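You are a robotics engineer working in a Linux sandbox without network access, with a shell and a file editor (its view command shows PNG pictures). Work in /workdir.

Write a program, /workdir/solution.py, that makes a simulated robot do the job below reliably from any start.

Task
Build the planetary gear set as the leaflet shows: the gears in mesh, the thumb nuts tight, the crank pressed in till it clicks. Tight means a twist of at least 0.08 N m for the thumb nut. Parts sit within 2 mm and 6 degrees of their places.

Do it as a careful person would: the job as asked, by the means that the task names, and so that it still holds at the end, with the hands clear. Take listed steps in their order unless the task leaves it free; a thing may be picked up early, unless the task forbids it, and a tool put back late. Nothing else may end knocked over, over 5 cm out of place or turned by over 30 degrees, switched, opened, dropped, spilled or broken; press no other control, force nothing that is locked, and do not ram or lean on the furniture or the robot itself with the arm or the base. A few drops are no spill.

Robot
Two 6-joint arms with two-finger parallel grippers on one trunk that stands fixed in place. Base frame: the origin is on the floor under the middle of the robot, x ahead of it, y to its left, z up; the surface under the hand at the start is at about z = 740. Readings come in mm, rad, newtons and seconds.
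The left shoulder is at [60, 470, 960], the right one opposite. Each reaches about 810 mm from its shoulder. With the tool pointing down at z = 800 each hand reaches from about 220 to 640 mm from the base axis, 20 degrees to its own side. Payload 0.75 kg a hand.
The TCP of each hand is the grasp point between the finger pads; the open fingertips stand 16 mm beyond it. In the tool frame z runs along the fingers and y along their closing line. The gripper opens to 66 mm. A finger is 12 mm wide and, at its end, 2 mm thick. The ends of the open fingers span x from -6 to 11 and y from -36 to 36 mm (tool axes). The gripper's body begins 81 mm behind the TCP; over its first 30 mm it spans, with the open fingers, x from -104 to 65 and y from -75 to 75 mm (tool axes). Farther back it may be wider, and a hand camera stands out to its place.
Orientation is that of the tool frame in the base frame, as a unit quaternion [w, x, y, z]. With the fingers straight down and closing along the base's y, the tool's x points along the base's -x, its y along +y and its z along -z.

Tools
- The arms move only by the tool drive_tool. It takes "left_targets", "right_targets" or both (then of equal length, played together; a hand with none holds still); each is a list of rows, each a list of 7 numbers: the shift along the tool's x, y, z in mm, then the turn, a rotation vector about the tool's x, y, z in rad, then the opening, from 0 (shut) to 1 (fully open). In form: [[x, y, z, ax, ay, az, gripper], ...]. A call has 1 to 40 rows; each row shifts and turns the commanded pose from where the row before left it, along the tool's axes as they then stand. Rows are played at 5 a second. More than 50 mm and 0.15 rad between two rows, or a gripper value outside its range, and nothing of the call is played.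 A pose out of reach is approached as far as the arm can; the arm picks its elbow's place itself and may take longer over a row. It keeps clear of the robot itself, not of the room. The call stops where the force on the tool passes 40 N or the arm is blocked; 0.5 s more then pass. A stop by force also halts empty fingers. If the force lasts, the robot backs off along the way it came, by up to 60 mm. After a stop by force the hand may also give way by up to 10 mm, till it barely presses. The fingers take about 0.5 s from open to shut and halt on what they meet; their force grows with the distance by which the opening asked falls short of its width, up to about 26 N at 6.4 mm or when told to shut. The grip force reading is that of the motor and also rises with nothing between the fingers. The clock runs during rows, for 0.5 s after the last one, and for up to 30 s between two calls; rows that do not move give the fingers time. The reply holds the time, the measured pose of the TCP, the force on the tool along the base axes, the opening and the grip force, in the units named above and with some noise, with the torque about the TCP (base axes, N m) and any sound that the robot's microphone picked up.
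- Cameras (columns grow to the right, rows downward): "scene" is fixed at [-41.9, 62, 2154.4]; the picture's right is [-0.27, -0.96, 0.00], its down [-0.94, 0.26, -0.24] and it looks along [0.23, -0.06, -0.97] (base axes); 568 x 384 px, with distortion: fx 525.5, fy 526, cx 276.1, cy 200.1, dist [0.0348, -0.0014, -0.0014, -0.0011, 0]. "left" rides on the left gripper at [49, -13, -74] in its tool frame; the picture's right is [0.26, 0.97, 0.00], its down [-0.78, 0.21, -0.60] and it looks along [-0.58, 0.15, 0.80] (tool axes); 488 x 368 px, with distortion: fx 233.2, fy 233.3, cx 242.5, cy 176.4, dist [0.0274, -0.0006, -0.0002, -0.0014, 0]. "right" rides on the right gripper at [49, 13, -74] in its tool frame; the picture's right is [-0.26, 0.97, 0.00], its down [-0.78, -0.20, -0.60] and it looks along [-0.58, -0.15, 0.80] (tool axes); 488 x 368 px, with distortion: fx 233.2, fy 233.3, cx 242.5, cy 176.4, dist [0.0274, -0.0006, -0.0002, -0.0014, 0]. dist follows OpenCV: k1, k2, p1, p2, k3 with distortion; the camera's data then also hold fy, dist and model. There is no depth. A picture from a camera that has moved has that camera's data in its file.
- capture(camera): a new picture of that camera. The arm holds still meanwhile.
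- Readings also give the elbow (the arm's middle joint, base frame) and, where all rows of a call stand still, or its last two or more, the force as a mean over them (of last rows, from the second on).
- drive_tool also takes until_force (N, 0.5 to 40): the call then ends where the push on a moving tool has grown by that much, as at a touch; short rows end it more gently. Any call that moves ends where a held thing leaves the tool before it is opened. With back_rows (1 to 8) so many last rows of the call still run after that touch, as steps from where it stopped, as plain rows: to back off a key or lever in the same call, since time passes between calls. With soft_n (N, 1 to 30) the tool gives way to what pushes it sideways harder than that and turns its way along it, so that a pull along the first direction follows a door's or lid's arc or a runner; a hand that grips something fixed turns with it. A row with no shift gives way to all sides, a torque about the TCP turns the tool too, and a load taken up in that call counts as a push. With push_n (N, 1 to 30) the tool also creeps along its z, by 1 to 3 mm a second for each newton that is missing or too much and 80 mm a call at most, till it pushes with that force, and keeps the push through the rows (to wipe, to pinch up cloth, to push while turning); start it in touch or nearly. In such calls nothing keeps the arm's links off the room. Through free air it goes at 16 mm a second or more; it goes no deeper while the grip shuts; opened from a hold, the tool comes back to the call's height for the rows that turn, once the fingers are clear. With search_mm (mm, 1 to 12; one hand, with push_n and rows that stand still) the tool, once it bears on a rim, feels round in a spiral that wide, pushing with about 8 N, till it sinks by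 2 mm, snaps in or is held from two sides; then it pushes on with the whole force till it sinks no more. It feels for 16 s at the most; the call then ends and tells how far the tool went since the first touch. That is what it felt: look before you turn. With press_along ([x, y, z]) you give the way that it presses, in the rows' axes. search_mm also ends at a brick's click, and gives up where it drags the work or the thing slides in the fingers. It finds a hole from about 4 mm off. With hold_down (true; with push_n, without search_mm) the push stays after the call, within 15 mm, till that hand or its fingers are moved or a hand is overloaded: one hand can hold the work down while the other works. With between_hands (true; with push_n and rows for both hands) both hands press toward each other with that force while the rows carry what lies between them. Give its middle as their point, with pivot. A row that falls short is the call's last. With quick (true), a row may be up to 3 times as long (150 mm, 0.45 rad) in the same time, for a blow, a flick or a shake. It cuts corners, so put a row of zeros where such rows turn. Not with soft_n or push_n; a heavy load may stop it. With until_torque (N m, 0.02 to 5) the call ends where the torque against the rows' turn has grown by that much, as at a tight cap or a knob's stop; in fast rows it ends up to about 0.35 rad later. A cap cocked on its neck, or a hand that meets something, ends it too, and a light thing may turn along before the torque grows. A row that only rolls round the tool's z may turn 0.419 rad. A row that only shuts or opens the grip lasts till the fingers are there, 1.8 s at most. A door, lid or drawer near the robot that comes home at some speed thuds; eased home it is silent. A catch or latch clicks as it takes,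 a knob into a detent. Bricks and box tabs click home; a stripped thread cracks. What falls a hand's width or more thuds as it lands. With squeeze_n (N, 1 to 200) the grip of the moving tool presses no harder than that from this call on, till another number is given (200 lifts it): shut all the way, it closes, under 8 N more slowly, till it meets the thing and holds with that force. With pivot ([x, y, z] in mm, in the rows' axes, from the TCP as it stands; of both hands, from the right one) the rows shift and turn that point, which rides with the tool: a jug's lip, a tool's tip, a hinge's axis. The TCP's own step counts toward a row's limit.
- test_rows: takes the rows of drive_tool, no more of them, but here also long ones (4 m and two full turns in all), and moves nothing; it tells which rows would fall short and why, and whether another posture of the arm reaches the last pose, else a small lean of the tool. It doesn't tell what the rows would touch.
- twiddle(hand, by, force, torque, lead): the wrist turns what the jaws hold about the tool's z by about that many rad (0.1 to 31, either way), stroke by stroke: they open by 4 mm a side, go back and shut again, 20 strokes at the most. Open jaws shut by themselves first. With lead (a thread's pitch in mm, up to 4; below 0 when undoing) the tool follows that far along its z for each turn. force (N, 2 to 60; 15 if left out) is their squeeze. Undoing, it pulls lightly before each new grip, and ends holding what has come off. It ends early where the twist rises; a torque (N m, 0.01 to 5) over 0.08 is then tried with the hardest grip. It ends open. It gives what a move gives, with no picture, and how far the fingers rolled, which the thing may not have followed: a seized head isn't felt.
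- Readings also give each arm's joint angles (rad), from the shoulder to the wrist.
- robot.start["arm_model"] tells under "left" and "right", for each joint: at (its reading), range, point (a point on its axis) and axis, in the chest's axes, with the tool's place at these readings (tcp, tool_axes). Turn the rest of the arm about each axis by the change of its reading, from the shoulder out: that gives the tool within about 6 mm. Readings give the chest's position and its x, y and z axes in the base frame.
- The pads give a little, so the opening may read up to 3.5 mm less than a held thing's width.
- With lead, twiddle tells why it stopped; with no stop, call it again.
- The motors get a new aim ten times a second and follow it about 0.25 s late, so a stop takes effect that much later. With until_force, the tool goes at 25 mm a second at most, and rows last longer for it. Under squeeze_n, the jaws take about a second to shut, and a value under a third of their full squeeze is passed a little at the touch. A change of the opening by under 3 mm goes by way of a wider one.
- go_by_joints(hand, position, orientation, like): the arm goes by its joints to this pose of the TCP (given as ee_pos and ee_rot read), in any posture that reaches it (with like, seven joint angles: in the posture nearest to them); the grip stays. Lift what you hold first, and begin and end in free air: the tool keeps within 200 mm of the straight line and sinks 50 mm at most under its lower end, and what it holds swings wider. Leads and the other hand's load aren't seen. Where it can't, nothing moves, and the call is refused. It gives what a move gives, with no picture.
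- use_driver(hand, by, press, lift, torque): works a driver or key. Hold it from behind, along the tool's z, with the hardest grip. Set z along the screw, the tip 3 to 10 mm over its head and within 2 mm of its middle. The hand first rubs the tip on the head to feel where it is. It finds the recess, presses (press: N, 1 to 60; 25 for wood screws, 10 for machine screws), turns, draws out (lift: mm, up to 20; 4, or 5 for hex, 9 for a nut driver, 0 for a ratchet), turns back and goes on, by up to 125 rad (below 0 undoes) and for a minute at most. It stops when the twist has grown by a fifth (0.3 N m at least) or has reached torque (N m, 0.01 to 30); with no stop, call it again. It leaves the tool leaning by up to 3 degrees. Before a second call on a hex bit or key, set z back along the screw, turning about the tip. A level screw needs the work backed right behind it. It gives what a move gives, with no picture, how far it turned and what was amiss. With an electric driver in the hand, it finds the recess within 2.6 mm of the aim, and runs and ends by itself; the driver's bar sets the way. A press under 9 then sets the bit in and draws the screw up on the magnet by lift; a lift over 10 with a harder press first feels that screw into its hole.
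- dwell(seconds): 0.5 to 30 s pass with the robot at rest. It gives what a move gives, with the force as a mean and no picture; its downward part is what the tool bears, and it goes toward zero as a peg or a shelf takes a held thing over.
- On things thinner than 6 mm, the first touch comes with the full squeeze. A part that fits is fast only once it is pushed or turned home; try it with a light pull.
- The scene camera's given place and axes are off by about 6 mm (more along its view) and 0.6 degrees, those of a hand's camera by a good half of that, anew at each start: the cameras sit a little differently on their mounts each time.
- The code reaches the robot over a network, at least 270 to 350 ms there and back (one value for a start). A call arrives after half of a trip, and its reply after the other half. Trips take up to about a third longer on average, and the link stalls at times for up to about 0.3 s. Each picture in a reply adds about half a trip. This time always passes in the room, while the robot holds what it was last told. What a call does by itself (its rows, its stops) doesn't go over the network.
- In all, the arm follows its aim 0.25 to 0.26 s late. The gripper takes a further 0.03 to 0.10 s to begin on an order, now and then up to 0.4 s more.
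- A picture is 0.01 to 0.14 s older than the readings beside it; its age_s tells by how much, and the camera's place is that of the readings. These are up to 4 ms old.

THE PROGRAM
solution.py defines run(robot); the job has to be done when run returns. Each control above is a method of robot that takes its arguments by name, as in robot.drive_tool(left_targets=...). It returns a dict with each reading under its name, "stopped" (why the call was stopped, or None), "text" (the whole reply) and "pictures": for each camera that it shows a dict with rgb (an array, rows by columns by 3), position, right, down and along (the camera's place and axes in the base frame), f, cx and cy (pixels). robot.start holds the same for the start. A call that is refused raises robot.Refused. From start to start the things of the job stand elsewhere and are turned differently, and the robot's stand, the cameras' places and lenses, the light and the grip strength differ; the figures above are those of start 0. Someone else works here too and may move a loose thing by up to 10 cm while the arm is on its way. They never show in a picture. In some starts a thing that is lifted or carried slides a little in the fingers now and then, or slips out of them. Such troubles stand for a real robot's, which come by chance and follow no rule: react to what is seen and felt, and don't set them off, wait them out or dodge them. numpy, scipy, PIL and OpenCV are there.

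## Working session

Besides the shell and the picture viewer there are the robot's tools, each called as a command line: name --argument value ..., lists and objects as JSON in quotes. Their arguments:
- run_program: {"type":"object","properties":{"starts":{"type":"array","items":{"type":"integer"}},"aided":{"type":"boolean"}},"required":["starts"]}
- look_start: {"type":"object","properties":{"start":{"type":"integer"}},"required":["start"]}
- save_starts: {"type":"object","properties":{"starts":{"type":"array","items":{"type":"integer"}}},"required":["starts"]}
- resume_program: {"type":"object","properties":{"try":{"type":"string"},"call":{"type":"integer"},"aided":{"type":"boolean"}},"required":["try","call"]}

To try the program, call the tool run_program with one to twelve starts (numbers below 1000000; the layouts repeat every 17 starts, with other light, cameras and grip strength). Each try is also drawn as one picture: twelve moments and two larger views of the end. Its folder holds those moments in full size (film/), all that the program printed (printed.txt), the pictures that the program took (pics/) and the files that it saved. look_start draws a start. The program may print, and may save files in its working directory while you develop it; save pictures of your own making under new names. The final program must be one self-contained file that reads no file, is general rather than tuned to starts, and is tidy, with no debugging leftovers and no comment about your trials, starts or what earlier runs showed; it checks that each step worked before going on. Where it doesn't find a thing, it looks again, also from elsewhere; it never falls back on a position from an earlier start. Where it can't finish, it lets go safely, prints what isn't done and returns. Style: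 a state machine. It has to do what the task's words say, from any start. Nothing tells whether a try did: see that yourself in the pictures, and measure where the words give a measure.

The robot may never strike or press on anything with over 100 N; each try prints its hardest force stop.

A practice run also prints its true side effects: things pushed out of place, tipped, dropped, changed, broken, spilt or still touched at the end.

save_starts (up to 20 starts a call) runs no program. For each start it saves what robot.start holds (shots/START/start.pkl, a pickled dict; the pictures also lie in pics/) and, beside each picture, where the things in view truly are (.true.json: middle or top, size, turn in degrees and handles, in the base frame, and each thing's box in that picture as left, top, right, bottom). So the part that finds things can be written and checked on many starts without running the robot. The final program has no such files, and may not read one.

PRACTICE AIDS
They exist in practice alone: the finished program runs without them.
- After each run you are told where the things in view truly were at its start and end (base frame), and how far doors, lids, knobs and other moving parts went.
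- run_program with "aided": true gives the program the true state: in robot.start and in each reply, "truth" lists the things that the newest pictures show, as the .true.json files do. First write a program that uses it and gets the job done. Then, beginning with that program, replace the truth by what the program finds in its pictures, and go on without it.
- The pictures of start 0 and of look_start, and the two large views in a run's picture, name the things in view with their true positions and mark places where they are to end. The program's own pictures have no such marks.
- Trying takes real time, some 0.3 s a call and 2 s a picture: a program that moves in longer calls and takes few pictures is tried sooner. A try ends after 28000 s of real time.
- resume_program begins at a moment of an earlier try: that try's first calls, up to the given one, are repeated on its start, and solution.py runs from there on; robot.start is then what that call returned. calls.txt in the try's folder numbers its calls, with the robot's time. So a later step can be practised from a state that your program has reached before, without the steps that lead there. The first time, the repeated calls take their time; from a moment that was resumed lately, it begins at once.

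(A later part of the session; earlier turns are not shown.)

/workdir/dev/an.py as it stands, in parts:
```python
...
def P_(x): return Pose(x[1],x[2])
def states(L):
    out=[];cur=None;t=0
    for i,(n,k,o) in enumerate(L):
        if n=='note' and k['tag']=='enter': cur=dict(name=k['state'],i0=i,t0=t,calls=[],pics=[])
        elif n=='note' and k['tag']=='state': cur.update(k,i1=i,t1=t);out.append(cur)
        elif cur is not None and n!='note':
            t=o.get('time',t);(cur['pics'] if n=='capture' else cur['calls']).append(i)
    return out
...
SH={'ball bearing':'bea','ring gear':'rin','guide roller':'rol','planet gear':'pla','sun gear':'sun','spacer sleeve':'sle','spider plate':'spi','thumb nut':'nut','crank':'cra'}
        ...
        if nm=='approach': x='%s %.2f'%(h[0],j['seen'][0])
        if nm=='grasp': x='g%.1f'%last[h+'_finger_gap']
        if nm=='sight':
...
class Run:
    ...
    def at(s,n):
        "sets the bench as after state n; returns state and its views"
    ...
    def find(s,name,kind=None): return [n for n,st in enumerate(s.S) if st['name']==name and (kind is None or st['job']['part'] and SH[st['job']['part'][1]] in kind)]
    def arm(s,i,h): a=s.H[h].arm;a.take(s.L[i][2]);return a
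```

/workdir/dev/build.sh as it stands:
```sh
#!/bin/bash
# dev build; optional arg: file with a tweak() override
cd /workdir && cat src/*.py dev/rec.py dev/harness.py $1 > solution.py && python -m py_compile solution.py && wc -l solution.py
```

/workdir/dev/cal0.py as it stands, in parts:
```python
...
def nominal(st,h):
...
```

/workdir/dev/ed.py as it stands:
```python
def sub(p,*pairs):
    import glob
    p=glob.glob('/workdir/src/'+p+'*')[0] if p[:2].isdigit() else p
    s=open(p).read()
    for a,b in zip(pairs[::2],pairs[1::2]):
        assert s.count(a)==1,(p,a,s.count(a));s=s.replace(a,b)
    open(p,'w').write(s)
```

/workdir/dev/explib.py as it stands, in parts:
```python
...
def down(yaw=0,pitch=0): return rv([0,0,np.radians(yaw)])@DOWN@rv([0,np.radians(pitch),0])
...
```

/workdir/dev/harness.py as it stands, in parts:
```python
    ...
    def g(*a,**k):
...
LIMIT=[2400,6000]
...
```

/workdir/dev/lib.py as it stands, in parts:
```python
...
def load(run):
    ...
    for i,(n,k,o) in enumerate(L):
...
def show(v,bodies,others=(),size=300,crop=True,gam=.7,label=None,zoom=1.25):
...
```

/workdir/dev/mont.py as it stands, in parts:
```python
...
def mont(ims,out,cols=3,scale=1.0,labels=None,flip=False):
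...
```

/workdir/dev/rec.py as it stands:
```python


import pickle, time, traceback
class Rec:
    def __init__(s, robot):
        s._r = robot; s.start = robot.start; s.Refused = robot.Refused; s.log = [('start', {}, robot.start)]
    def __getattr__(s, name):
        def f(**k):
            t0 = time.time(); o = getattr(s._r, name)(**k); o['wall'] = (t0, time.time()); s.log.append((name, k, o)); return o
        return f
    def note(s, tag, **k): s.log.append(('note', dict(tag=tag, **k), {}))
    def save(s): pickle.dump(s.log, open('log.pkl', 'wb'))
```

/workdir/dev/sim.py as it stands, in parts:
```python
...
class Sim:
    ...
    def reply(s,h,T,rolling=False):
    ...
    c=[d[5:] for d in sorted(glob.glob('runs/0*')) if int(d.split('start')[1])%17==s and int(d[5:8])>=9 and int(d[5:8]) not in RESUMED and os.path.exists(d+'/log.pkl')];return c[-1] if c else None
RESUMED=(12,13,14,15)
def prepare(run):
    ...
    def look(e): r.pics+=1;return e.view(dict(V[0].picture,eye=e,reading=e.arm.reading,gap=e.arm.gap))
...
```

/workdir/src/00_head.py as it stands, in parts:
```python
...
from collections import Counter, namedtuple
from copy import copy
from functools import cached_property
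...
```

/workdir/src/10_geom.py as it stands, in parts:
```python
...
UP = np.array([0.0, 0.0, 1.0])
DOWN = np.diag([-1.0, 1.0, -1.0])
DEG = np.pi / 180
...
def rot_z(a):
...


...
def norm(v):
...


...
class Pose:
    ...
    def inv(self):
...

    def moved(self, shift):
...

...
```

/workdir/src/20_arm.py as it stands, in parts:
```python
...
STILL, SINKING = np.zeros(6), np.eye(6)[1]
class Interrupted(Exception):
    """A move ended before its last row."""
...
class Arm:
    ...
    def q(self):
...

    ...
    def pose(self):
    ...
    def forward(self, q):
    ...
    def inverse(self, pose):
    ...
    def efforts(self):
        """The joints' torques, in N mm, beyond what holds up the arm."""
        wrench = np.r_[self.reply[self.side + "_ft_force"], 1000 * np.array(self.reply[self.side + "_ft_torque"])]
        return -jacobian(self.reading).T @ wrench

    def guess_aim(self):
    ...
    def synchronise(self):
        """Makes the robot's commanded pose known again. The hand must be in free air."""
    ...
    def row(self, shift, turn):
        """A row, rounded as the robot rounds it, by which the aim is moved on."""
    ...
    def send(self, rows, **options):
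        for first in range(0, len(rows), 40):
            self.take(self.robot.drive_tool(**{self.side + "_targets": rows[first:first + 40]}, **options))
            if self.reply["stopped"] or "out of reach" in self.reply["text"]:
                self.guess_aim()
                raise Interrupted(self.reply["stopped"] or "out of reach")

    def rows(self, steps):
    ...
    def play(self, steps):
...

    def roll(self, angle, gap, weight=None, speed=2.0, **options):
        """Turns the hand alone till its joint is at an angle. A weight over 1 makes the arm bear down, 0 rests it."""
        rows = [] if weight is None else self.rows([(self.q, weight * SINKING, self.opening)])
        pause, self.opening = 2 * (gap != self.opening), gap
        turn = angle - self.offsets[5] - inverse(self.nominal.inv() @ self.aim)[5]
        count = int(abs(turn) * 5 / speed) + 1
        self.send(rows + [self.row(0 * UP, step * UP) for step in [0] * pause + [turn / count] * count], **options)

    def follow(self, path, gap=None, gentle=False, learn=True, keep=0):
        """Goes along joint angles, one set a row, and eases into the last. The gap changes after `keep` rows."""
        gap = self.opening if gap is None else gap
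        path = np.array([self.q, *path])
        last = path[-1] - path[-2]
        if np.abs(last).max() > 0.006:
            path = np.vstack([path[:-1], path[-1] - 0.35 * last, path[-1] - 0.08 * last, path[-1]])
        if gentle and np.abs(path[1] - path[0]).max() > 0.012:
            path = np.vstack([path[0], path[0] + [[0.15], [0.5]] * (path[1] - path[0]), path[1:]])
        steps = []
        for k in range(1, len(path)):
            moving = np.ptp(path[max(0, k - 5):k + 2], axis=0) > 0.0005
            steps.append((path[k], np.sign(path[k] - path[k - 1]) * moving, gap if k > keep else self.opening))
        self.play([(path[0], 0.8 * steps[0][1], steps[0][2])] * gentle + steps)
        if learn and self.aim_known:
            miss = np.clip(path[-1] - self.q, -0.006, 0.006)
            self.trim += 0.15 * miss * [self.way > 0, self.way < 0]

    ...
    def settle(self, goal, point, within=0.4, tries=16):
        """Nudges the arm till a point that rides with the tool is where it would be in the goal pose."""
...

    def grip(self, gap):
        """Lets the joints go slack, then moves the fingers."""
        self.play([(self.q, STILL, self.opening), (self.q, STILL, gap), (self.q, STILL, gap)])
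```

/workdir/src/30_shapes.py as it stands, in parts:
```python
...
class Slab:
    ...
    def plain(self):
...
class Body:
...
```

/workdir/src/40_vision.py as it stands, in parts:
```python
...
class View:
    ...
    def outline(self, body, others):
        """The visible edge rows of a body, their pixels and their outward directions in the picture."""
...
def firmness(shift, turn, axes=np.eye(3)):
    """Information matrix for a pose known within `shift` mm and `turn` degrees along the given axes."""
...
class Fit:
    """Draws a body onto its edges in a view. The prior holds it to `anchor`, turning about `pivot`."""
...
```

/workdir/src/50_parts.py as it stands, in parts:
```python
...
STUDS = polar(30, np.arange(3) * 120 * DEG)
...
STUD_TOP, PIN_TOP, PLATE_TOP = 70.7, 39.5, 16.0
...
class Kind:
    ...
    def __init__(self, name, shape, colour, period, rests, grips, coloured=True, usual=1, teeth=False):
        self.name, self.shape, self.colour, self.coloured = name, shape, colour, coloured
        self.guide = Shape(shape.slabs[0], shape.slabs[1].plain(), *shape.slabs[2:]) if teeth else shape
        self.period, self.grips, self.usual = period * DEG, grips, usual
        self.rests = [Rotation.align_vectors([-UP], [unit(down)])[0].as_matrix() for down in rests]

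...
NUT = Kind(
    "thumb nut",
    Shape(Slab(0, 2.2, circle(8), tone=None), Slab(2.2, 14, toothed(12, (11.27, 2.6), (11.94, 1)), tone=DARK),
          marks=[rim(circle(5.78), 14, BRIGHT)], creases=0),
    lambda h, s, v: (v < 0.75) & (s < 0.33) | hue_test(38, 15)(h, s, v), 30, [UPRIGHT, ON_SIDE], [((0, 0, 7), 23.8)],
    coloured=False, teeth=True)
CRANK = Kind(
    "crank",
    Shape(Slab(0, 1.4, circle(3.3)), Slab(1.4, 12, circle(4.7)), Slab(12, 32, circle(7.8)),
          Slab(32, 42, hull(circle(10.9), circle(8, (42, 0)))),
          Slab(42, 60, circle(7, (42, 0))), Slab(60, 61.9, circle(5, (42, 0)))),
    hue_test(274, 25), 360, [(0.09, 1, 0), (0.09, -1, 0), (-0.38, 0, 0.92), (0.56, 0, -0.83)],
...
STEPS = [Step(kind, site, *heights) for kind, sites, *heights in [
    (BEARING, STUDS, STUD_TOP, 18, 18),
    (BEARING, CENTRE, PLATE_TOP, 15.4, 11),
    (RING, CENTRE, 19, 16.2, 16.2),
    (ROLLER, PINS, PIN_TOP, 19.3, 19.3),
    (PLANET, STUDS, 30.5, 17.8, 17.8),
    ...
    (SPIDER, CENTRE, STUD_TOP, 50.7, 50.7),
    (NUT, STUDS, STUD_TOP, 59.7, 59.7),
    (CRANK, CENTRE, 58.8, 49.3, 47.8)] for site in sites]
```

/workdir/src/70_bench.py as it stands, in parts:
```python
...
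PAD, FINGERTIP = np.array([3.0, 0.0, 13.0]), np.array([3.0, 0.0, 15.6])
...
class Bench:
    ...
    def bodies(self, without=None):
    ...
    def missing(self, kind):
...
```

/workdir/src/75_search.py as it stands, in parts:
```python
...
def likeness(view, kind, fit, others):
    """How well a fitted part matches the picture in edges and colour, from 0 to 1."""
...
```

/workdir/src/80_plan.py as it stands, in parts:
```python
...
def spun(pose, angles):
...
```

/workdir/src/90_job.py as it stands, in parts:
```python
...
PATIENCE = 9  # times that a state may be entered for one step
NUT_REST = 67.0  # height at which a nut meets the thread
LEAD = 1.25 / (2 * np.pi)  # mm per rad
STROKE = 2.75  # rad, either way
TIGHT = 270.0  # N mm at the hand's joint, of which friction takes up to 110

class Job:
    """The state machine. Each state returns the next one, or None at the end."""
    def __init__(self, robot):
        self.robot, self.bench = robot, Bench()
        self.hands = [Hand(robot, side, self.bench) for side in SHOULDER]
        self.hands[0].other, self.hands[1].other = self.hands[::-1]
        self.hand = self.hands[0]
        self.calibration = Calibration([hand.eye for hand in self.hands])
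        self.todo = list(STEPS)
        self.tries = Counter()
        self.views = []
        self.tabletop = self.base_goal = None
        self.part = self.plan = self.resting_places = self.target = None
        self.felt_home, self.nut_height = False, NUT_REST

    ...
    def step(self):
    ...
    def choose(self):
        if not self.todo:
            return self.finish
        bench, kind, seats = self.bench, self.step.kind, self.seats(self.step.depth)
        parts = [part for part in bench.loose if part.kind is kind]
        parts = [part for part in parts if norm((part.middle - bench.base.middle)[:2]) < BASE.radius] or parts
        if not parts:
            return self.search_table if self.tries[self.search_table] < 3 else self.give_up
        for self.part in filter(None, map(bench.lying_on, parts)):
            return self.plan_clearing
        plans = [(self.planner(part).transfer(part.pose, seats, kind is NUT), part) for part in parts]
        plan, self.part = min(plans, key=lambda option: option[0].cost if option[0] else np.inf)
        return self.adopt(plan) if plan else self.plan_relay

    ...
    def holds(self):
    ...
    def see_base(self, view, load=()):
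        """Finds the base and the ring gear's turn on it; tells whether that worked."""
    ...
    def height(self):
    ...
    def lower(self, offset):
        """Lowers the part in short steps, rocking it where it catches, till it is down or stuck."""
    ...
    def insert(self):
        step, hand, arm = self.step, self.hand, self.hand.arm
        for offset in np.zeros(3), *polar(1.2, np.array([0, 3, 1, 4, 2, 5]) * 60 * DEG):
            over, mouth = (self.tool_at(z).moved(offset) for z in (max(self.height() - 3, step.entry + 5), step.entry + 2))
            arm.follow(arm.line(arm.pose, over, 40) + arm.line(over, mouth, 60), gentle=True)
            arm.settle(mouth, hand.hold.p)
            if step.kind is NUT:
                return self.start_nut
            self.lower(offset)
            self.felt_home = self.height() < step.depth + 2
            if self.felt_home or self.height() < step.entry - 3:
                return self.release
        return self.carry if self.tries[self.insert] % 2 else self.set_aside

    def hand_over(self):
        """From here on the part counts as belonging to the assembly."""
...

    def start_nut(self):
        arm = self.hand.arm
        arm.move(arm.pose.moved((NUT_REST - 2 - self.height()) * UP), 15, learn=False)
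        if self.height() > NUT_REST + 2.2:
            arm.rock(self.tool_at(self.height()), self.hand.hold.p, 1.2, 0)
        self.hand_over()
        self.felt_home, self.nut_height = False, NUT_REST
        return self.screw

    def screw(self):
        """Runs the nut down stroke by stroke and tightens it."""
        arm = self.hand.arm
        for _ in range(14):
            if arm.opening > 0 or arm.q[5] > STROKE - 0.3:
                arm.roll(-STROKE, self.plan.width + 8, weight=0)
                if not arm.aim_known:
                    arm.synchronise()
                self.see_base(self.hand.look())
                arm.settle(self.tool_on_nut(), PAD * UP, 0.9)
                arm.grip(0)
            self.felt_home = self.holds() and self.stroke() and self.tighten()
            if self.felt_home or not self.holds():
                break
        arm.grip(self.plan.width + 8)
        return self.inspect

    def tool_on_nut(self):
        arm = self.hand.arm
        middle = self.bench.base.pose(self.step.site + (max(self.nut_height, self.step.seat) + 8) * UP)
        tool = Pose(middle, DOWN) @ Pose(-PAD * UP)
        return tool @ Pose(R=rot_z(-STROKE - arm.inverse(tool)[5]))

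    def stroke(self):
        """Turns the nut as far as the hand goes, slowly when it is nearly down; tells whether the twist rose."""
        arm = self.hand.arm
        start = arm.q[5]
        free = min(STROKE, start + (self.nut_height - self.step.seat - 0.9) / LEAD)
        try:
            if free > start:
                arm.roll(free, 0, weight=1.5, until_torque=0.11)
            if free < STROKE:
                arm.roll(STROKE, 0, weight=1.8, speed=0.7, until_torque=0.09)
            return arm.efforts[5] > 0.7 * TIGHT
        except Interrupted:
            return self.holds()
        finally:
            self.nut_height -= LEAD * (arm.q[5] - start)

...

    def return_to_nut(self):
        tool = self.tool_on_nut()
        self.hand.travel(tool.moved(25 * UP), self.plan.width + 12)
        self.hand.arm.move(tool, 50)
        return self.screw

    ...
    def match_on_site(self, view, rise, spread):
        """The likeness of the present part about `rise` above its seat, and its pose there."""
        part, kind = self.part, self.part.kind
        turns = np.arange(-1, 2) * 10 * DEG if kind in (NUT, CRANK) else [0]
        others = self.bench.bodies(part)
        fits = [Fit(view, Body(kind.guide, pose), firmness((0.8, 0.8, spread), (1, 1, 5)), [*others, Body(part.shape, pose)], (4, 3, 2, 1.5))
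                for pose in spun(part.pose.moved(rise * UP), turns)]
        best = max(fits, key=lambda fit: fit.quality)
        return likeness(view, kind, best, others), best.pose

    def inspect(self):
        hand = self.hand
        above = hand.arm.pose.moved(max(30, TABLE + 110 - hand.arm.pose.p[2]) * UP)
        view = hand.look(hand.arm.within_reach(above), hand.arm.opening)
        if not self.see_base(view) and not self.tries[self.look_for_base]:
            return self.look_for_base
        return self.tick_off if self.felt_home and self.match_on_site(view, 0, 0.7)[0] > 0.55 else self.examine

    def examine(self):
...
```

```bash
cd /workdir; export OMP_NUM_THREADS=1; cat > dev/brief.py <<'E'
"one line per run; run:a-b lists states a..b with events"
import sys; sys.path.insert(0,'dev')
from an import *
def evs(s):
    o=[];E=s['ev'];g=lambda n:[e[1] for e in E if e[0]==n]
    if g('locate') and s['name']=='approach': o.append('loc'+','.join('%.2f'%x[0] for x in g('locate')))
    if g('load') and s['name'] in('sight','set_down'): o.append('load%.2f'%max(x[2] for x in g('load')))
    if g('base'): o.append('b'+','.join('%.2f'%x[2] for x in g('base')[:9]))
    if g('match_on_site'): x=max(g('match_on_site'),key=lambda m:m[0]);o.append('site%.2f@%.1f'%(x[0],x[1][1][2]-s['base'][1][2]-s['step'][0][4]))
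    if g('lower'): o.append('peck%d rock%d h%.1f'%(len(g('lower')),len(g('rock')),g('height')[-1]-s['step'][0][3]))
    if g('stroke'): o.append('str'+''.join(str(int(x)) for x in g('stroke'))+' t'+''.join(str(int(x)) for x in g('tighten'))+' nut%.1f'%s['job']['nut_height'])
    return ' '.join(o)
USUAL='survey calibrate take_stock make_room choose approach grasp carry sight insert release inspect tick_off start_nut plan_relay plan_clearing'.split()
if __name__=='__main__':
 for a in sys.argv[1:]:
    run=a.split(':')[0];L,P=load(run);S=states(L);o=[]
    if ':' in a:
        i,k=map(int,a.split(':')[1].split('-'))
        for n,s in list(enumerate(S))[i:k+1]: o.append('\n'*(s['name']=='choose')+'%d:%s(%s%.0fs%s)'%(n,s['name'],(SH[s['job']['part'][1]]+' '+s['job']['hand'][0]+' ' if s['name']=='choose' and s['job']['part'] else ''),s['t1']-s['t0'],' '+evs(s) if evs(s) else ''))
        print(run,*o);continue
    for n,s in enumerate(S):
        j=s['job'];nm=s['name'];g=lambda k:[e[1] for e in s['ev'] if e[0]==k]
        if nm=='insert' and g('lower'):
            d=g('height')[-1]-s['step'][0][3];p,w=len(g('lower'))-1,len(g('rock'));o.append(SH[j['part'][1]][:2]+('P%d'%p)*(p>0)+('w%d'%w)*(w>0)+('%+.0f'%d)*int(abs(d)>2)+('#%d'%n)*(p>0 or w>1))
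        elif nm=='approach' and S[n-1]['name']=='grasp' or nm=='carry' and S[n-1]['name']!='grasp': o.append('RE'+nm+'#%d'%n)
        elif nm=='screw': o.append('N%d%s'%(len(g('stroke')),'' if j['felt_home'] else '!#%d'%n))
        elif nm=='set_down': o.append(SH[j['part'][1]][:2]+'>')
        elif nm not in USUAL: o.append(nm[:10].upper()+'#%d'%n)
    print(run,*o,'t%.0f'%S[-1]['t1'],L[-1][1].get('text','')[-200:])
E
python dev/brief.py 014_start19:0-60; N=200 python dev/t_nut.py 014_start19:0 | cut -c1-170 | head -70
```

```text
014_start19 
0:choose(nut l 0s) 1:approach(906s loc0.87) 2:grasp(7s) 3:carry(4s) 4:sight(0s load0.85 b0.69) 5:insert(11s) 6:start_nut(2s) 7:screw(142s b0.61,0.62,0.61,0.62,0.59,0.59,0.61 str10000100100 t000 nut58.5) 8:inspect(3s b0.21,0.65,0.25,0.65) 9:examine(44s b0.76,0.75,0.75,0.74 site0.00@0.2) 10:look_around(16s) 
11:choose(nut l 0s) 12:plan_relay(0s) 13:approach(6s loc0.96) 14:grasp(5s) 15:carry(6s) 16:set_down(6s load0.78) 
17:choose(nut l 0s) 18:approach(5s loc0.86) 19:grasp(7s) 20:carry(5s) 21:sight(0s load0.68 b0.65) 22:insert(10s) 23:start_nut(6s) 24:screw(19s b0.60 str01 t1 nut64.8) 25:inspect(2s b0.20,0.61,0.61,0.61 site0.00@0.1) 26:examine(47s b0.70,0.76,0.65,0.75 site0.00@-0.1) 27:look_around(23s) 28:search_table(68s) 
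29:choose(nut l 0s) 30:plan_relay(0s) 31:approach(25s loc0.86) 32:grasp(8s) 33:carry(8s) 34:set_down(6s load0.89) 
35:choose(nut l 0s) 36:approach(5s loc0.85) 37:grasp(11s) 38:carry(5s) 39:sight(0s load0.59 b0.59) 40:insert(8s) 41:start_nut(6s) 42:screw(29s b0.61,0.11,0.13,0.15,0.12 str00 t nut64.8) 43:inspect(2s b0.12,0.18,0.67,0.67) 44:examine(48s b0.68,0.76,0.68,0.72 site0.00@-0.3) 45:look_around(16s) 
46:choose(nut l 0s) 47:plan_relay(0s) 48:give_up(0s) 49:finish(9s)
014_start19:0 7 left hold [-0.4 -0.  20.4] [-0.9  0.7]
    0  6 [-0.8  0.5  7.6] [-1.2  0.5] q6 -2.735 tq 0.03 fz 8 22.0 32.7 
    4 15 [-0.7  0.3  6.4] [-1.3  0.7] q6 1.210 tq -0.11 fz 0 22.4 33.3 stopped in row 13 (left hand): the torque grew by the amount asked; the commanded pose is now the m
    1  2 [-0.8  0.4  6.3] [-1.4  0.8] q6 1.229 tq 0.04 fz 9 22.4 32.7 
    1  2 [-0.8  0.4  6.4] [-1.5  0.9] q6 1.246 tq 0.09 fz 9 22.4 33.3 
    1  2 [-0.7  0.5  6.3] [-1.5  1. ] q6 1.262 tq 0.10 fz 7 22.4 33.0 
    1  2 [-0.7  0.4  6.3] [-1.5  1. ] q6 1.283 tq 0.08 fz 9 22.4 33.3 
    1  2 [-0.7  0.4  6.3] [-1.5  1. ] q6 1.301 tq 0.08 fz 9 22.4 33.4 
    1  2 [-0.7  0.5  6.3] [-1.5  1. ] q6 1.325 tq 0.07 fz 8 22.4 32.7 
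    2  5 [-1.   0.5  5.7] [-1.5  1. ] q6 2.730 tq 0.14 fz 7 22.0 33.5 
    5 17 [-6.   3.3  3.9] [-2.4  2. ] q6 -2.745 tq -0.10 fz 0 32.2 0.6 Traceback (most recent call last):
  File "/workdir/dev/t_nut.py", line 14, in <module>
    rows=len(R.L[i][1][h+'_targets'])
             ~~~~~~~~~^^^^^^^^^^^^^^
KeyError: 'left_targets'
```

```bash
cd /workdir && export OMP_NUM_THREADS=1; cat > dev/t_nut.py <<'E'
import sys; sys.path.insert(0,'dev')
from an import *
np.set_printoptions(precision=1,suppress=True,linewidth=200,sign=' ')
def extra(o): return ' | '.join(l for l in o['text'].split('\n') if not l.startswith(('time','left_','right_','chest','left joints','right joints')))
if __name__=='__main__':
 for run in sys.argv[1:]:
  R=Run(run.split(':')[0])
  for k,n in enumerate(R.find('screw')):
    if ':' in run and str(k) not in run.split(':')[1]: continue
    st,_=R.at(n);hold=P_(st['hold']);T=P_(st['job']['target']);h=st['job']['hand'];t=st['t0'];print(run,n,h,'hold',hold.p,hold.R[:2,2]/DEG,'T',T.p)
    for i in sorted(R.S[n-2]['calls'][-1:]+R.S[n-1]['calls']+st['calls']+st['pics']+R.S[n+1]['pics'][:1])[int(os.environ.get('M',0)):int(os.environ.get('N',99))]:
        o=R.L[i][2]
        if R.L[i][0]=='capture': print('     ',*['%s %d,%d,%d y%d t%d'%(t['name'][-4:],*t['centre'],t['yaw'],t['tilt']) for t in o.get('truth') or () if 'base' in t['name'] or 'nut' in t['name'] and norm(t['centre']-T.p)<30]);continue
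        rows=len(R.L[i][1].get(h+'_targets',[]))
        if rows==1 and len(R.L[i+1][1].get(h+'_targets',[]))in(1,3) and o[h+'_finger_gap']>26: continue
        a=R.arm(i,h);print('%2d'%rows,'%.1f %.1f %.1f'%(*a.pose(PAD*UP)-T.p-7*UP,),'/ %.0f %.0f'%(*a.pose.R[:2,2]/DEG,),'q %.2f tq %.2f'%(a.q[5],a.efforts[5]/1e3),'fz %.0f'%o[h+'_ft_force'][2],o[h+'_finger_gap'],extra(o)[10:50]);t=o['time']
E
M=11 python dev/t_nut.py 014_start19:0 | cut -c1-170; python dev/t_nut.py 014_start19:12 | cut -c1-170
```

```text
014_start19:0 7 left hold [-0.4 -0.  20.4] [-0.9  0.7] T [ 424.7   55.1  799.6]
 0 -6.0 3.3 3.9 / -2 2 q -2.75 tq 0.06 fz -1 32.2 
      base 395,46,775 y-74 t0  nut 424,55,814 y148 t0
 3 -1.6 4.4 7.3 / 0 0 q -2.75 tq -0.00 fz 0 22.4 
15 -2.0 4.3 5.9 / 0 0 q 2.74 tq 0.10 fz 3 22.4 
17 -2.5 5.2 5.2 / -0 0 q -2.74 tq -0.05 fz -0 31.5 
      base 395,46,775 y-74 t0  nut 424,55,813 y-166 t0
 3 -2.0 4.9 5.8 / -0 0 q -2.74 tq 0.07 fz 0 22.8 
15 -2.3 4.6 4.6 / -0 0 q 2.74 tq 0.12 fz 7 22.8 
17 -2.3 4.3 3.3 / -0 0 q -2.74 tq -0.06 fz -2 31.8 
      base 395,46,775 y-74 t0  nut 424,55,812 y-121 t0
 3 -1.6 4.0 6.2 / 0 0 q -2.75 tq 0.02 fz -0 22.4 
15 -1.6 4.4 4.6 / 0 0 q 2.75 tq 0.08 fz 5 22.0 
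17 -1.9 4.8 4.4 / 0 0 q -2.74 tq -0.06 fz -1 32.2 
      base 395,46,775 y-74 t0  nut 424,55,811 y-73 t0
 3 -1.9 4.4 4.5 / 0 0 q -2.74 tq 0.06 fz 1 22.8 
15 -1.9 4.4 4.2 / 0 0 q -1.55 tq -0.12 fz 0 22.8  row 5 (left hand): the torque grew by t
 2 -1.6 3.9 4.0 / 0 0 q -1.52 tq 0.12 fz 13 22.8 
 2 -1.4 3.9 3.9 / 0 0 q -1.49 tq 0.14 fz 13 22.8 
 2 -1.4 3.9 4.0 / 0 0 q -1.47 tq 0.15 fz 14 22.8 
 2 -1.4 3.9 3.9 / 0 1 q -1.44 tq 0.15 fz 14 22.8 
 2 -0.8 4.0 3.8 / 0 1 q -1.41 tq 0.13 fz 15 22.8 
 2 -0.5 3.9 3.8 / 0 1 q -1.39 tq 0.14 fz 14 22.8 
12 1.7 3.1 2.8 / 1 1 q 2.74 tq 0.11 fz 6 22.8 
17 5.4 0.1 3.1 / 2 0 q -2.74 tq -0.11 fz -1 31.8 
 0 5.3 0.1 3.1 / 2 0 q -2.74 tq 0.00 fz -1 31.8 
      base 398,46,775 y-76 t0  nut 427,54,810 y65 t0
 3 1.4 3.3 3.5 / -0 -0 q -2.74 tq 0.05 fz 2 22.0 
14 1.2 3.1 2.2 / -0 -0 q 2.28 tq 0.10 fz 5 22.0 
 5 1.3 3.2 2.1 / -0 0 q 2.74 tq 0.12 fz 8 22.0 
17 1.6 2.5 1.7 / -0 -0 q -2.74 tq -0.09 fz -3 32.2 
      base 398,46,775 y-76 t0  nut 427,54,809 y110 t0
 3 1.3 2.8 1.7 / -0 -0 q -2.74 tq 0.02 fz -0 22.8 
40 1.4 2.9 1.6 / -0 0 q -2.26 tq -0.11 fz 1 22.8  row 6 (left hand): the torque grew by t
 2 1.5 2.9 1.4 / -0 0 q -2.23 tq 0.12 fz 11 22.8 
 2 1.5 2.8 1.5 / -0 0 q -2.20 tq 0.10 fz 12 22.8 
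 2 1.5 2.8 1.4 / -0 0 q -2.17 tq 0.12 fz 11 22.8 
 2 1.6 2.8 1.4 / -0 0 q -2.14 tq 0.08 fz 12 22.8 
 2 1.6 2.8 1.3 / -0 0 q -2.11 tq 0.09 fz 13 22.8 
 2 1.5 2.8 1.3 / -0 0 q -2.08 tq 0.08 fz 12 22.8 
36 1.5 2.9 -0.3 / -0 1 q 2.74 tq 0.11 fz 9 22.8 
17 2.1 2.7 -0.3 / -0 1 q -2.74 tq -0.06 fz -0 31.8 
 0 1.9 2.0 -0.3 / -0 1 q -2.74 tq 0.09 fz -1 31.8 
      base 398,46,775 y-76 t0  nut 427,54,808 y157 t0
 3 1.3 3.2 1.5 / 0 0 q -2.75 tq 0.04 fz 0 22.4 
40 11.3 10.0 -1.7 / 1 0 q 2.10 tq -0.15 fz -0 0.0  row 38 (left hand): the held thing left
 3 12.7 9.4 -1.9 / 1 -0 q 2.10 tq 0.07 fz 1 31.8 
      base 391,47,775 y-75 t0  nut 420,55,807 y-26 t0
014_start19:12 24 left hold [-0.6 -0.  20.7] [-0.  0.] T [ 418.6   59.   799.7]
 1 0.2 -0.7 14.5 / 0 -0 q -2.75 tq 0.02 fz 1 22.0 
 6 0.5 -0.9 14.3 / 0 -0 q -2.75 tq -0.01 fz 12 22.0 
14 0.8 -1.2 14.4 / 0 -0 q -2.75 tq 0.01 fz 6 22.0 
15 -0.7 -5.3 14.3 / 0 -1 q 2.74 tq 0.07 fz 7 22.0 
17 -0.8 -5.0 14.9 / 0 -0 q -2.74 tq -0.08 fz -1 32.2 
      base 391,47,775 y-75 t0  nut 419,50,821 y-12 t0  nut 420,55,807 y-26 t0
 3 -0.1 1.7 7.1 / -0 0 q -2.75 tq 0.02 fz -0 23.1 
15 -3.3 1.4 3.6 / -1 1 q 2.74 tq 0.37 fz 4 22.8 
 2 -3.0 1.3 3.5 / -1 1 q 2.75 tq 0.34 fz 9 22.8 
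 3 -3.2 0.8 3.7 / -1 1 q 2.76 tq -0.02 fz -1 31.8 
      base 388,50,775 y-81 t0  nut 423,53,821 y52 t0  nut 418,55,807 y-32 t0
014_start19:12 42 left hold [-0.6  0.3 21.4] [ 0.8 -1.4] T [ 417.1   59.3  799.9]
 1 0.2 -0.4 15.2 / 2 -0 q -2.78 tq -0.03 fz 3 22.0 
 6 1.0 -1.3 14.6 / 2 -1 q -2.78 tq -0.00 fz 13 22.0 
14 0.7 -1.0 14.7 / 2 -0 q -2.78 tq -0.07 fz 5 22.0 
15 -1.7 -5.5 15.0 / 2 -1 q 2.74 tq 0.09 fz 6 22.0 
17 -2.6 -5.3 14.4 / 2 -1 q -2.74 tq -0.10 fz -1 32.2 
      base 388,50,775 y-81 t0  nut 418,55,807 y-32 t0  nut 417,49,821 y18 t0
 3 -0.1 0.2 7.0 / 0 -0 q -2.75 tq -0.05 fz -0 23.1 
15 16.4 15.9 4.0 / 1 1 q 2.74 tq 0.14 fz 5 22.8 
17 15.7 14.9 4.8 / 1 1 q -2.74 tq -0.05 fz -1 31.8 
      base 412,40,775 y-95 t0
 3 -0.1 0.1 7.1 / -0 -0 q -2.75 tq 0.08 fz -1 0.0 
 3 -0.2 -0.5 7.2 / -0 -0 q -2.75 tq 0.06 fz -2 31.8 
      base 412,40,775 y-95 t0
```

```bash
cd /workdir && export OMP_NUM_THREADS=1; python - <<'E'
import sys;sys.path.insert(0,'dev')
from t_nut import *
L,P=load('014_start19')
for n,k,o in L:
    if 'until_torque' in k: print(np.round(k['left_targets'][0][3:6],4).tolist(),k['until_torque'],extra(o)[:200])
from ed import sub
sub('50','shape.slabs[1].plain(), *shape.slabs[2:])','shape.slabs[1].plain(), *shape.slabs[2:], marks=[shape.marks])','(NUT, STUDS, STUD_TOP, 59.7, 59.7)','(NUT, STUDS, STUD_TOP, 67, 59.7)')
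s=open('src/20_arm.py').read();i=s.index('    def roll(');j=s.index('    def follow(')
s=s[:i]+'''    def roll(self, angle, **options):
        """Turns the hand alone till its joint is aimed at an angle."""
        turn = angle - self.offsets[5] - inverse(self.nominal.inv() @ self.aim)[5]
        count = int(abs(turn) / 0.4) + 1
        self.send([self.row(0 * UP, turn / count * UP) for _ in range(count)], **options)

'''+s[j:]
i=s.index('    def grip(')
s=s[:i]+'''    def grip(self, gap, weight=0.0):
        """Lets the joints go slack and moves the fingers. With a weight over 1 the arm then bears down."""
        self.play([(self.q, STILL, self.opening), (self.q, STILL, gap), (self.q, STILL, gap)])
        if weight:
            self.play([(self.q, weight * SINKING, gap)])
'''
open('src/20_arm.py','w').write(s)
sub('20','''            if self.reply["stopped"] or "out of reach" in self.reply["text"]:
                self.guess_aim()
                raise Interrupted(self.reply["stopped"] or "out of reach")
''','''            if self.reply["stopped"]:
                self.aim, self.aim_known = self.nominal @ forward(self.reading), False
                raise Interrupted(self.reply["stopped"])
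            if "out of reach" in self.reply["text"]:
                self.guess_aim()
                raise Interrupted("out of reach")
''')
s=open('src/90_job.py').read();i=s.index('    def start_nut');j=s.index('    def return_to_nut')
s=s[:i]+'''    def start_nut(self):
        self.hand_over()
        self.nut_height = self.step.depth
        return self.screw

    def screw(self):
        """Runs the nut down stroke by stroke till it is tight. Bearing down keeps the base from turning along."""
        arm, tight = self.hand.arm, False
        for _ in range(12):
            if arm.opening > 0:
                arm.roll(-STROKE)
                if not arm.aim_known:
                    arm.synchronise()
                if not self.see_base(self.hand.look()):
                    break
                arm.settle(self.tool_on_nut(), PAD * UP, 0.9)
            arm.grip(0, weight=1.6)
            if not self.holds():
                break
            tight = self.stroke()
            if tight or not self.holds():
                break
            arm.grip(self.plan.width + 8)
        arm.grip(self.plan.width + 8)
        self.felt_home = tight
        return self.inspect

    def tool_on_nut(self):
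        middle = self.bench.base.pose(self.step.site + (max(self.nut_height, self.step.seat) + 7.5) * UP)
        tool = Pose(middle, DOWN) @ Pose(-PAD * UP)
        return tool @ Pose(R=rot_z(-STROKE - self.hand.arm.inverse(tool)[5]))

    def stroke(self):
        """Turns the nut as far as the hand goes, in small steps when it is nearly down; tells whether it is tight."""
        arm = self.hand.arm
        start = arm.q[5]
        free = min(STROKE, start + (self.nut_height - self.step.seat - 0.6) / LEAD)
        try:
            if free > start:
                with suppress(Interrupted):
                    arm.roll(free, until_torque=0.15)
            while self.holds() and arm.q[5] < STROKE + 0.2:
                twist = arm.efforts[5]
                if twist < 0.7 * TIGHT and arm.q[5] > STROKE - 0.2:
                    break
                arm.roll(arm.q[5] + (0.22 if twist < 0.7 * TIGHT else 0.05))
                if min(twist / 0.7, arm.efforts[5]) > TIGHT:
                    return True
            return False
        finally:
            self.nut_height -= LEAD * (arm.q[5] - start)

'''+s[j:]
open('src/90_job.py','w').write(s)
sub('00','from copy','from contextlib import suppress\nfrom copy')
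sub('90','NUT_REST = 67.0  # height at which a nut meets the thread\n','','False, NUT_REST','False, 0.0','TIGHT = 270.0','TIGHT = 250.0',
'''        return self.tick_off if self.felt_home and self.match_on_site(view, 0, 0.7)[0] > 0.55 else self.examine
''','''        felt_right = self.felt_home and (self.step.kind is not NUT or self.nut_height < self.step.seat + 1)
        return self.tick_off if felt_right and self.match_on_site(view, 0, 0.7)[0] > 0.55 else self.examine
''','''            if step.kind is NUT:
                return self.start_nut
            self.lower(offset)
            self.felt_home = self.height() < step.depth + 2
            if self.felt_home or self.height() < step.entry - 3:
                return self.release
''','''            self.lower(offset)
            self.felt_home = self.height() < step.depth + 2
            if self.felt_home or self.height() < step.entry - 3:
                return self.start_nut if step.kind is NUT else self.release
''','''        if not parts:
            return self.search_table''','''        if not parts or bench.missing(kind) and self.tries[self.examine]:
            return self.search_table''')
E
cat > /tmp/tw2.py <<'E'
_tw=tweak
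def tweak(j,robot):
    _tw(j,robot);b=j.bench;LIMIT[1]=1300
    for p,s in zip(b.fitted,STEPS): p.pose=Pose(b.base.pose(s.site+s.seat*UP),p.pose.R)
    def tick_off():
        if len(j.todo)==2:
            keep=j.todo;j.todo=[STEPS[-4]];j.nut_height=0;a=j.hand.arm
            try:
                j.return_to_nut();a.roll(0);t=j.tool_on_nut()@Pose(R=rot_z(STROKE));a.settle(t,PAD*UP,.8);a.grip(0,1.8);j.hand.look();q=a.q[5]
                for d in [.012,.024,.036,0,-.012,-.024,-.036,-.05,-.07,-.1,-.14,-.2,-.3,-.2,-.14,-.1,-.07,-.04,-.02,0,.02,.04,.06,.09]: a.roll(q+d)
                j.hand.look()
            except Interrupted: pass
            a.grip(32);j.todo=keep
        return Job.tick_off(j)
    j.tick_off=tick_off
E
python dev/resume.py 011_start19 152; cat /tmp/tw2.py >> /tmp/tweak.py; dev/build.sh /tmp/tweak.py; python dev/sim.py 0
cat > /tmp/t9.py <<'E'
import sys; sys.path.insert(0,'dev')
from t_nut import *
R=Run('014_start19');st,V=R.at(9);R.at(8);j=Job.__new__(Job);j.bench=R.bench;j.part=R.bench.fitted[-1];j.todo=STEPS[-4:]
for v in V:
    j.see_base(v);print([(round(s,2),round(p.p[2]-j.part.pose.p[2],1)) for s,p in [j.match_on_site(v,r,2) for r in (0,3,6,9)]])
E
python /tmp/t9.py | sed 's/np.float64//g'
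```

```text
[-0.0009, -0.0047, 0.0005] 0.11 stopped in row 13 (left hand): the torque grew by the amount asked; the commanded pose is now the measured one
[-0.0073, -0.0028, -0.0099] 0.11 
[-0.0079, -0.0211, -0.0035] 0.11 
[-0.0106, -0.0246, -0.004] 0.11 
[-0.0084, -0.0222, -0.001] 0.11 
[-0.0086, -0.0208, -0.0014] 0.11 stopped in row 5 (left hand): the torque grew by the amount asked; the commanded pose is now the measured one
[0.0059, -0.0021, -0.0054] 0.11 
[-0.0089, -0.0202, -0.0033] 0.11 
[0.0082, -0.0047, -0.0093] 0.09 
[-0.0115, -0.0283, -0.0037] 0.09 stopped in row 6 (left hand): the torque grew by the amount asked; the commanded pose is now the measured one
[0.0026, 0.0017, -0.0002] 0.09 
[-0.0117, -0.0274, -0.004] 0.09 stopped in row 38 (left hand): the held thing left the tool; the commanded pose is now the measured one
[0.0035, 0.0024, 0.0017] 0.11 
[-0.0084, -0.0232, -0.0033] 0.11 
[0.0007, 0.0017, 0.0003] 0.11 
[-0.0058, -0.019, 0.0002] 0.11 
choose call 445
2041 solution.py
0  finish 20 t 959 cpu 31 [('choose', 11), ('carry', 10)] slide[-72. -14.] be:l0 be:l0 be:l0 be:l10 ri:r5 ro:l0 ro:l15 ro:l15 pl:r15 pl:r5 pl:r15 su:l5 sl:l0 sl:l0 sl:l10 sp:r15 nu:l0 nu:l0 nu:l5> nu:l0 cr:l4> cr:l35(5)
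[((0.89), (0.4)), (0.0, (0.8)), (0.0, (7.5)), (0.0, (8.1))]
[(0.0, (0.5)), (0.0, (0.8)), (0.0, (6.2)), (0.0, (9.9))]
[((0.97), (0.3)), (0.0, (0.8)), (0.0, (7.4)), (0.0, (7.8))]
[((1.0), (0.1)), (0.0, (0.5)), (0.0, (7.1)), (0.0, (7.5))]
```

```bash
cd /workdir && export OMP_NUM_THREADS=1; cat >> /tmp/t9.py <<'E'
ims=[]
for v in V:
    j.see_base(v);s,p=j.match_on_site(v,3,2);o=j.bench.bodies(j.part);f=Fit(v,Body(NUT.guide,p),firmness(.1,.1),o,(1.5,));print(f.support,f.quality,len(v.outline(Body(NUT.guide,p),o)[0]),len(v.outline(Body(NUT.guide,p),[])[0]));ims.append(show(v,[Body(NUT.guide,p)],o,zoom=2))
mont(ims,'v/a.png',4)
E
python /tmp/t9.py | tail -4
```

```text
30.50496995449066 0.8972049986614901 34 34
30.479330718517303 0.896450903485803 34 34
32.959989964962006 0.9694114695577061 34 34
34.0 1.0 34 34
```

View /workdir/v/a.png

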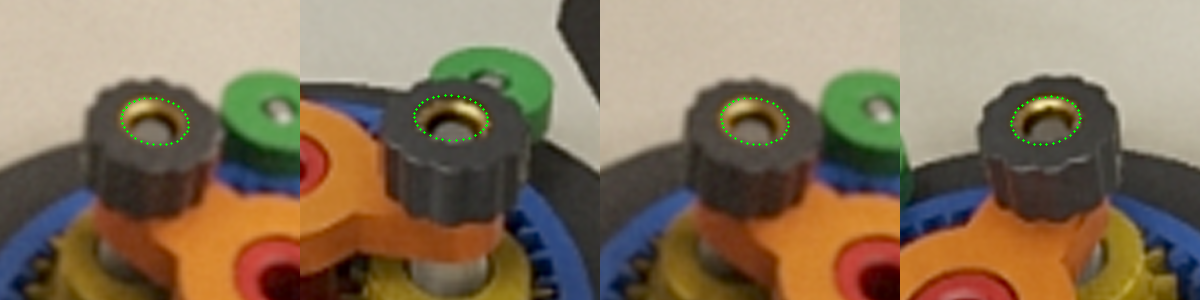

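```bash
cd /workdir && export OMP_NUM_THREADS=1; cat >> /tmp/t9.py <<'E'
v=V[1];j.see_base(v)
f=Fit(v,Body(NUT.guide,j.part.pose),firmness((.8,.8,2),(1,1,5)),o,(4,3,2,1.5));print(f.support,f.quality,likeness(v,NUT,f,o),len(v.outline(Body(NUT.shape,f.pose),o)[0]))
for w in [(4,),(4,3),(4,3,2)]:
    f=Fit(v,Body(NUT.guide,j.part.pose),firmness((.8,.8,2),(1,1,5)),o,w);print(f.support,f.quality,len(v.outline(Body(NUT.guide,f.pose),o)[0]))
E
python /tmp/t9.py | tail -8
```

```text
30.50496995449066 0.8972049986614901 34 34
30.479330718517303 0.896450903485803 34 34
32.959989964962006 0.9694114695577061 34 34
34.0 1.0 34 34
30.872726380825043 0.908021364141913 0.908021364141913 106
31.956195414066315 0.9398881004137152 34
31.805796027183533 0.9354645890348098 34
31.718226671218872 0.9328890197417316 34
```

```bash
cd /workdir && export OMP_NUM_THREADS=1; cat >> /tmp/t9.py <<'E'
for r in 0,3:
  for pose in spun(j.part.pose.moved(r*UP),np.arange(-1,2)*10*DEG):
    f=Fit(v,Body(NUT.guide,pose),firmness((.8,.8,2),(1,1,5)),o,(4,3,2,1.5));print(f.support,f.quality,likeness(v,NUT,f,o),len(v.outline(Body(NUT.shape,f.pose),o)[0]),len(v.outline(Body(NUT.guide,f.pose),o)[0]),f.pose.R[2])
E
python /tmp/t9.py | tail -6
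```

```text
31.72582656145096 0.9331125459250282 0.9331125459250282 99 34 [ 0. -0.  1.]
30.872726380825043 0.908021364141913 0.908021364141913 106 34 [ 0. -0.  1.]
31.072713315486908 0.9139033328084385 0.9139033328084385 99 34 [ 0. -0.  1.]
31.74082612991333 0.9335537097033333 0.9335537097033333 99 34 [ 0. -0.  1.]
30.93037861585617 0.9097170181134168 0.9097170181134168 106 34 [ 0. -0.  1.]
31.015770435333252 0.9122285422156838 0.9122285422156838 99 34 [ 0. -0.  1.]
```

```bash
cd /workdir && export OMP_NUM_THREADS=1; python - <<'E'
import sys;sys.path.insert(0,'dev')
from ed import sub
sub('90','[*others, Body(part.shape, pose)]','others','''turns = np.arange(-1, 2) * 10 * DEG if kind in (NUT, CRANK) else [0]''','''turns = np.arange(-2, 3) * 8 * DEG if kind is CRANK else [0]''')
E
dev/build.sh /tmp/tweak.py
```

```text
2041 solution.py
```

resume_program --try "011_start19" --call 445 --aided true

```text
start 19: the program crashed; ended at 891 s after 0 calls; force stops 0; side effects: none; picture: runs/015_start19/film.png
truly, at the start (base frame, mm): gear set base middle [534.0, 91.0, 775.0], turned -85.0 degrees; ball bearing middle [504.0, 402.0, 756.0], turned -90.0 degrees; ball bearing middle [504.0, 357.0, 756.0], turned -90.0 degrees; ball bearing middle [504.0, 313.0, 756.0], turned -92.0 degrees; ball bearing middle [504.0, 268.0, 756.0], turned -90.0 degrees; ring gear middle [622.0, -101.0, 747.0], turned -116.0 degrees; planet gear middle [427.0, 269.0, 751.0], turned 20.0 degrees; spacer sleeve middle [669.0, 210.0, 753.0], turned 54.0 degrees; planet gear middle [524.0, -247.0, 751.0], turned 67.0 degrees; spacer sleeve middle [680.0, 130.0, 753.0], turned -133.0 degrees; planet gear middle [459.0, -52.0, 751.0], turned 25.0 degrees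; spacer sleeve middle [551.0, 370.0, 759.0], turned 104.0 degrees; guide roller middle [352.0, 162.0, 750.0], turned -170.0 degrees; guide roller middle [391.0, -20.0, 750.0], turned 7.0 degrees; guide roller middle [398.0, 354.0, 750.0], turned -5.0 degrees; sun gear middle [608.0, 214.0, 763.0], turned 48.0 degrees
truly, at the end (base frame, mm): gear set base middle [396.0, 43.0, 775.0], turned -76.0 degrees; ball bearing middle [396.0, 43.0, 755.0], turned 174.0 degrees; ring gear middle [397.0, 43.0, 763.0], turned -49.0 degrees; planet gear middle [425.0, 51.0, 769.0], turned -4.0 degrees; spacer sleeve middle [375.0, 64.0, 778.0], turned 70.0 degrees; planet gear middle [388.0, 14.0, 769.0], turned 97.0 degrees; spacer sleeve middle [388.0, 14.0, 778.0], turned 141.0 degrees; planet gear middle [375.0, 65.0, 769.0], turned 36.0 degrees; guide roller middle [414.0, 106.0, 770.0], turned -170.0 degrees; guide roller middle [442.0, -4.0, 770.0], turned -38.0 degrees; sun gear middle [396.0, 43.0, 775.0], turned 27.0 degrees; spider plate middle [404.0, 45.0, 795.0], turned -76.0 degrees; thumb nut middle [683.0, 275.0, 747.0], turned -85.0 degrees; thumb nut middle [406.0, 155.0, 747.0], turned 176.0 degrees; crank middle [466.0, 268.0, 750.0], turned 67.0 degrees; peg board middle [553.0, 335.0, 764.0], turned -90.0 degrees
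Traceback (most recent call last):
  File "solution.py", line 1990, in <module>
    for _n in 'lower','stroke','tighten','match_on_site','height': setattr(Job,_n,_spy(getattr(Job,_n),_n))
                                                                                       ~~~~~~~^^^^^^^^
AttributeError: type object 'Job' has no attribute 'tighten'
```

```bash
cd /workdir && sed -i "s/'stroke','tighten',/'stroke',/" dev/harness.py && sed -i 's/python -m py_compile solution.py/python solution.py/' dev/build.sh && sed -i 's/RESUMED=(12,13,14,15)/RESUMED=(12,13,14,15,16)/' dev/sim.py && dev/build.sh /tmp/tweak.py
```

```text
2041 solution.py
```

resume_program --try "011_start19" --call 445 --aided true

```text
start 19: the program ran to its end; ended at 1453 s after 319 calls; force stops 0; side effects: none; picture: runs/016_start19/film.png
truly, at the start (base frame, mm): gear set base middle [534.0, 91.0, 775.0], turned -85.0 degrees; ball bearing middle [504.0, 402.0, 756.0], turned -90.0 degrees; ball bearing middle [504.0, 357.0, 756.0], turned -90.0 degrees; ball bearing middle [504.0, 313.0, 756.0], turned -92.0 degrees; ball bearing middle [504.0, 268.0, 756.0], turned -90.0 degrees; ring gear middle [622.0, -101.0, 747.0], turned -116.0 degrees; planet gear middle [427.0, 269.0, 751.0], turned 20.0 degrees; spacer sleeve middle [669.0, 210.0, 753.0], turned 54.0 degrees; planet gear middle [524.0, -247.0, 751.0], turned 67.0 degrees; spacer sleeve middle [680.0, 130.0, 753.0], turned -133.0 degrees; planet gear middle [459.0, -52.0, 751.0], turned 25.0 degrees; spacer sleeve middle [551.0, 370.0, 759.0], turned 104.0 degrees; guide roller middle [352.0, 162.0, 750.0], turned -170.0 degrees; guide roller middle [391.0, -20.0, 750.0], turned 7.0 degrees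; guide roller middle [398.0, 354.0, 750.0], turned -5.0 degrees; sun gear middle [608.0, 214.0, 763.0], turned 48.0 degrees
truly, at the end (base frame, mm): gear set base middle [392.0, 47.0, 775.0], turned -77.0 degrees; ring gear middle [393.0, 47.0, 763.0], turned -50.0 degrees; planet gear middle [422.0, 53.0, 769.0], turned -5.0 degrees; planet gear middle [384.0, 17.0, 769.0], turned 97.0 degrees; planet gear middle [372.0, 69.0, 769.0], turned 35.0 degrees; guide roller middle [411.0, 109.0, 770.0], turned -171.0 degrees; guide roller middle [329.0, 31.0, 770.0], turned 22.0 degrees; guide roller middle [437.0, -1.0, 770.0], turned -39.0 degrees; sun gear middle [392.0, 47.0, 775.0], turned 27.0 degrees; spider plate middle [400.0, 49.0, 795.0], turned -77.0 degrees; thumb nut middle [372.0, 68.0, 807.0], turned -59.0 degrees; thumb nut middle [421.0, 54.0, 807.0], turned -57.0 degrees; thumb nut middle [384.0, 18.0, 807.0], turned -151.0 degrees; crank middle [466.0, 268.0, 750.0], turned 67.0 degrees; peg board middle [553.0, 335.0, 764.0], turned -90.0 degrees; leaflet middle [829.0, 144.0, 873.0], turned -95.0 degrees
TIME UP
```

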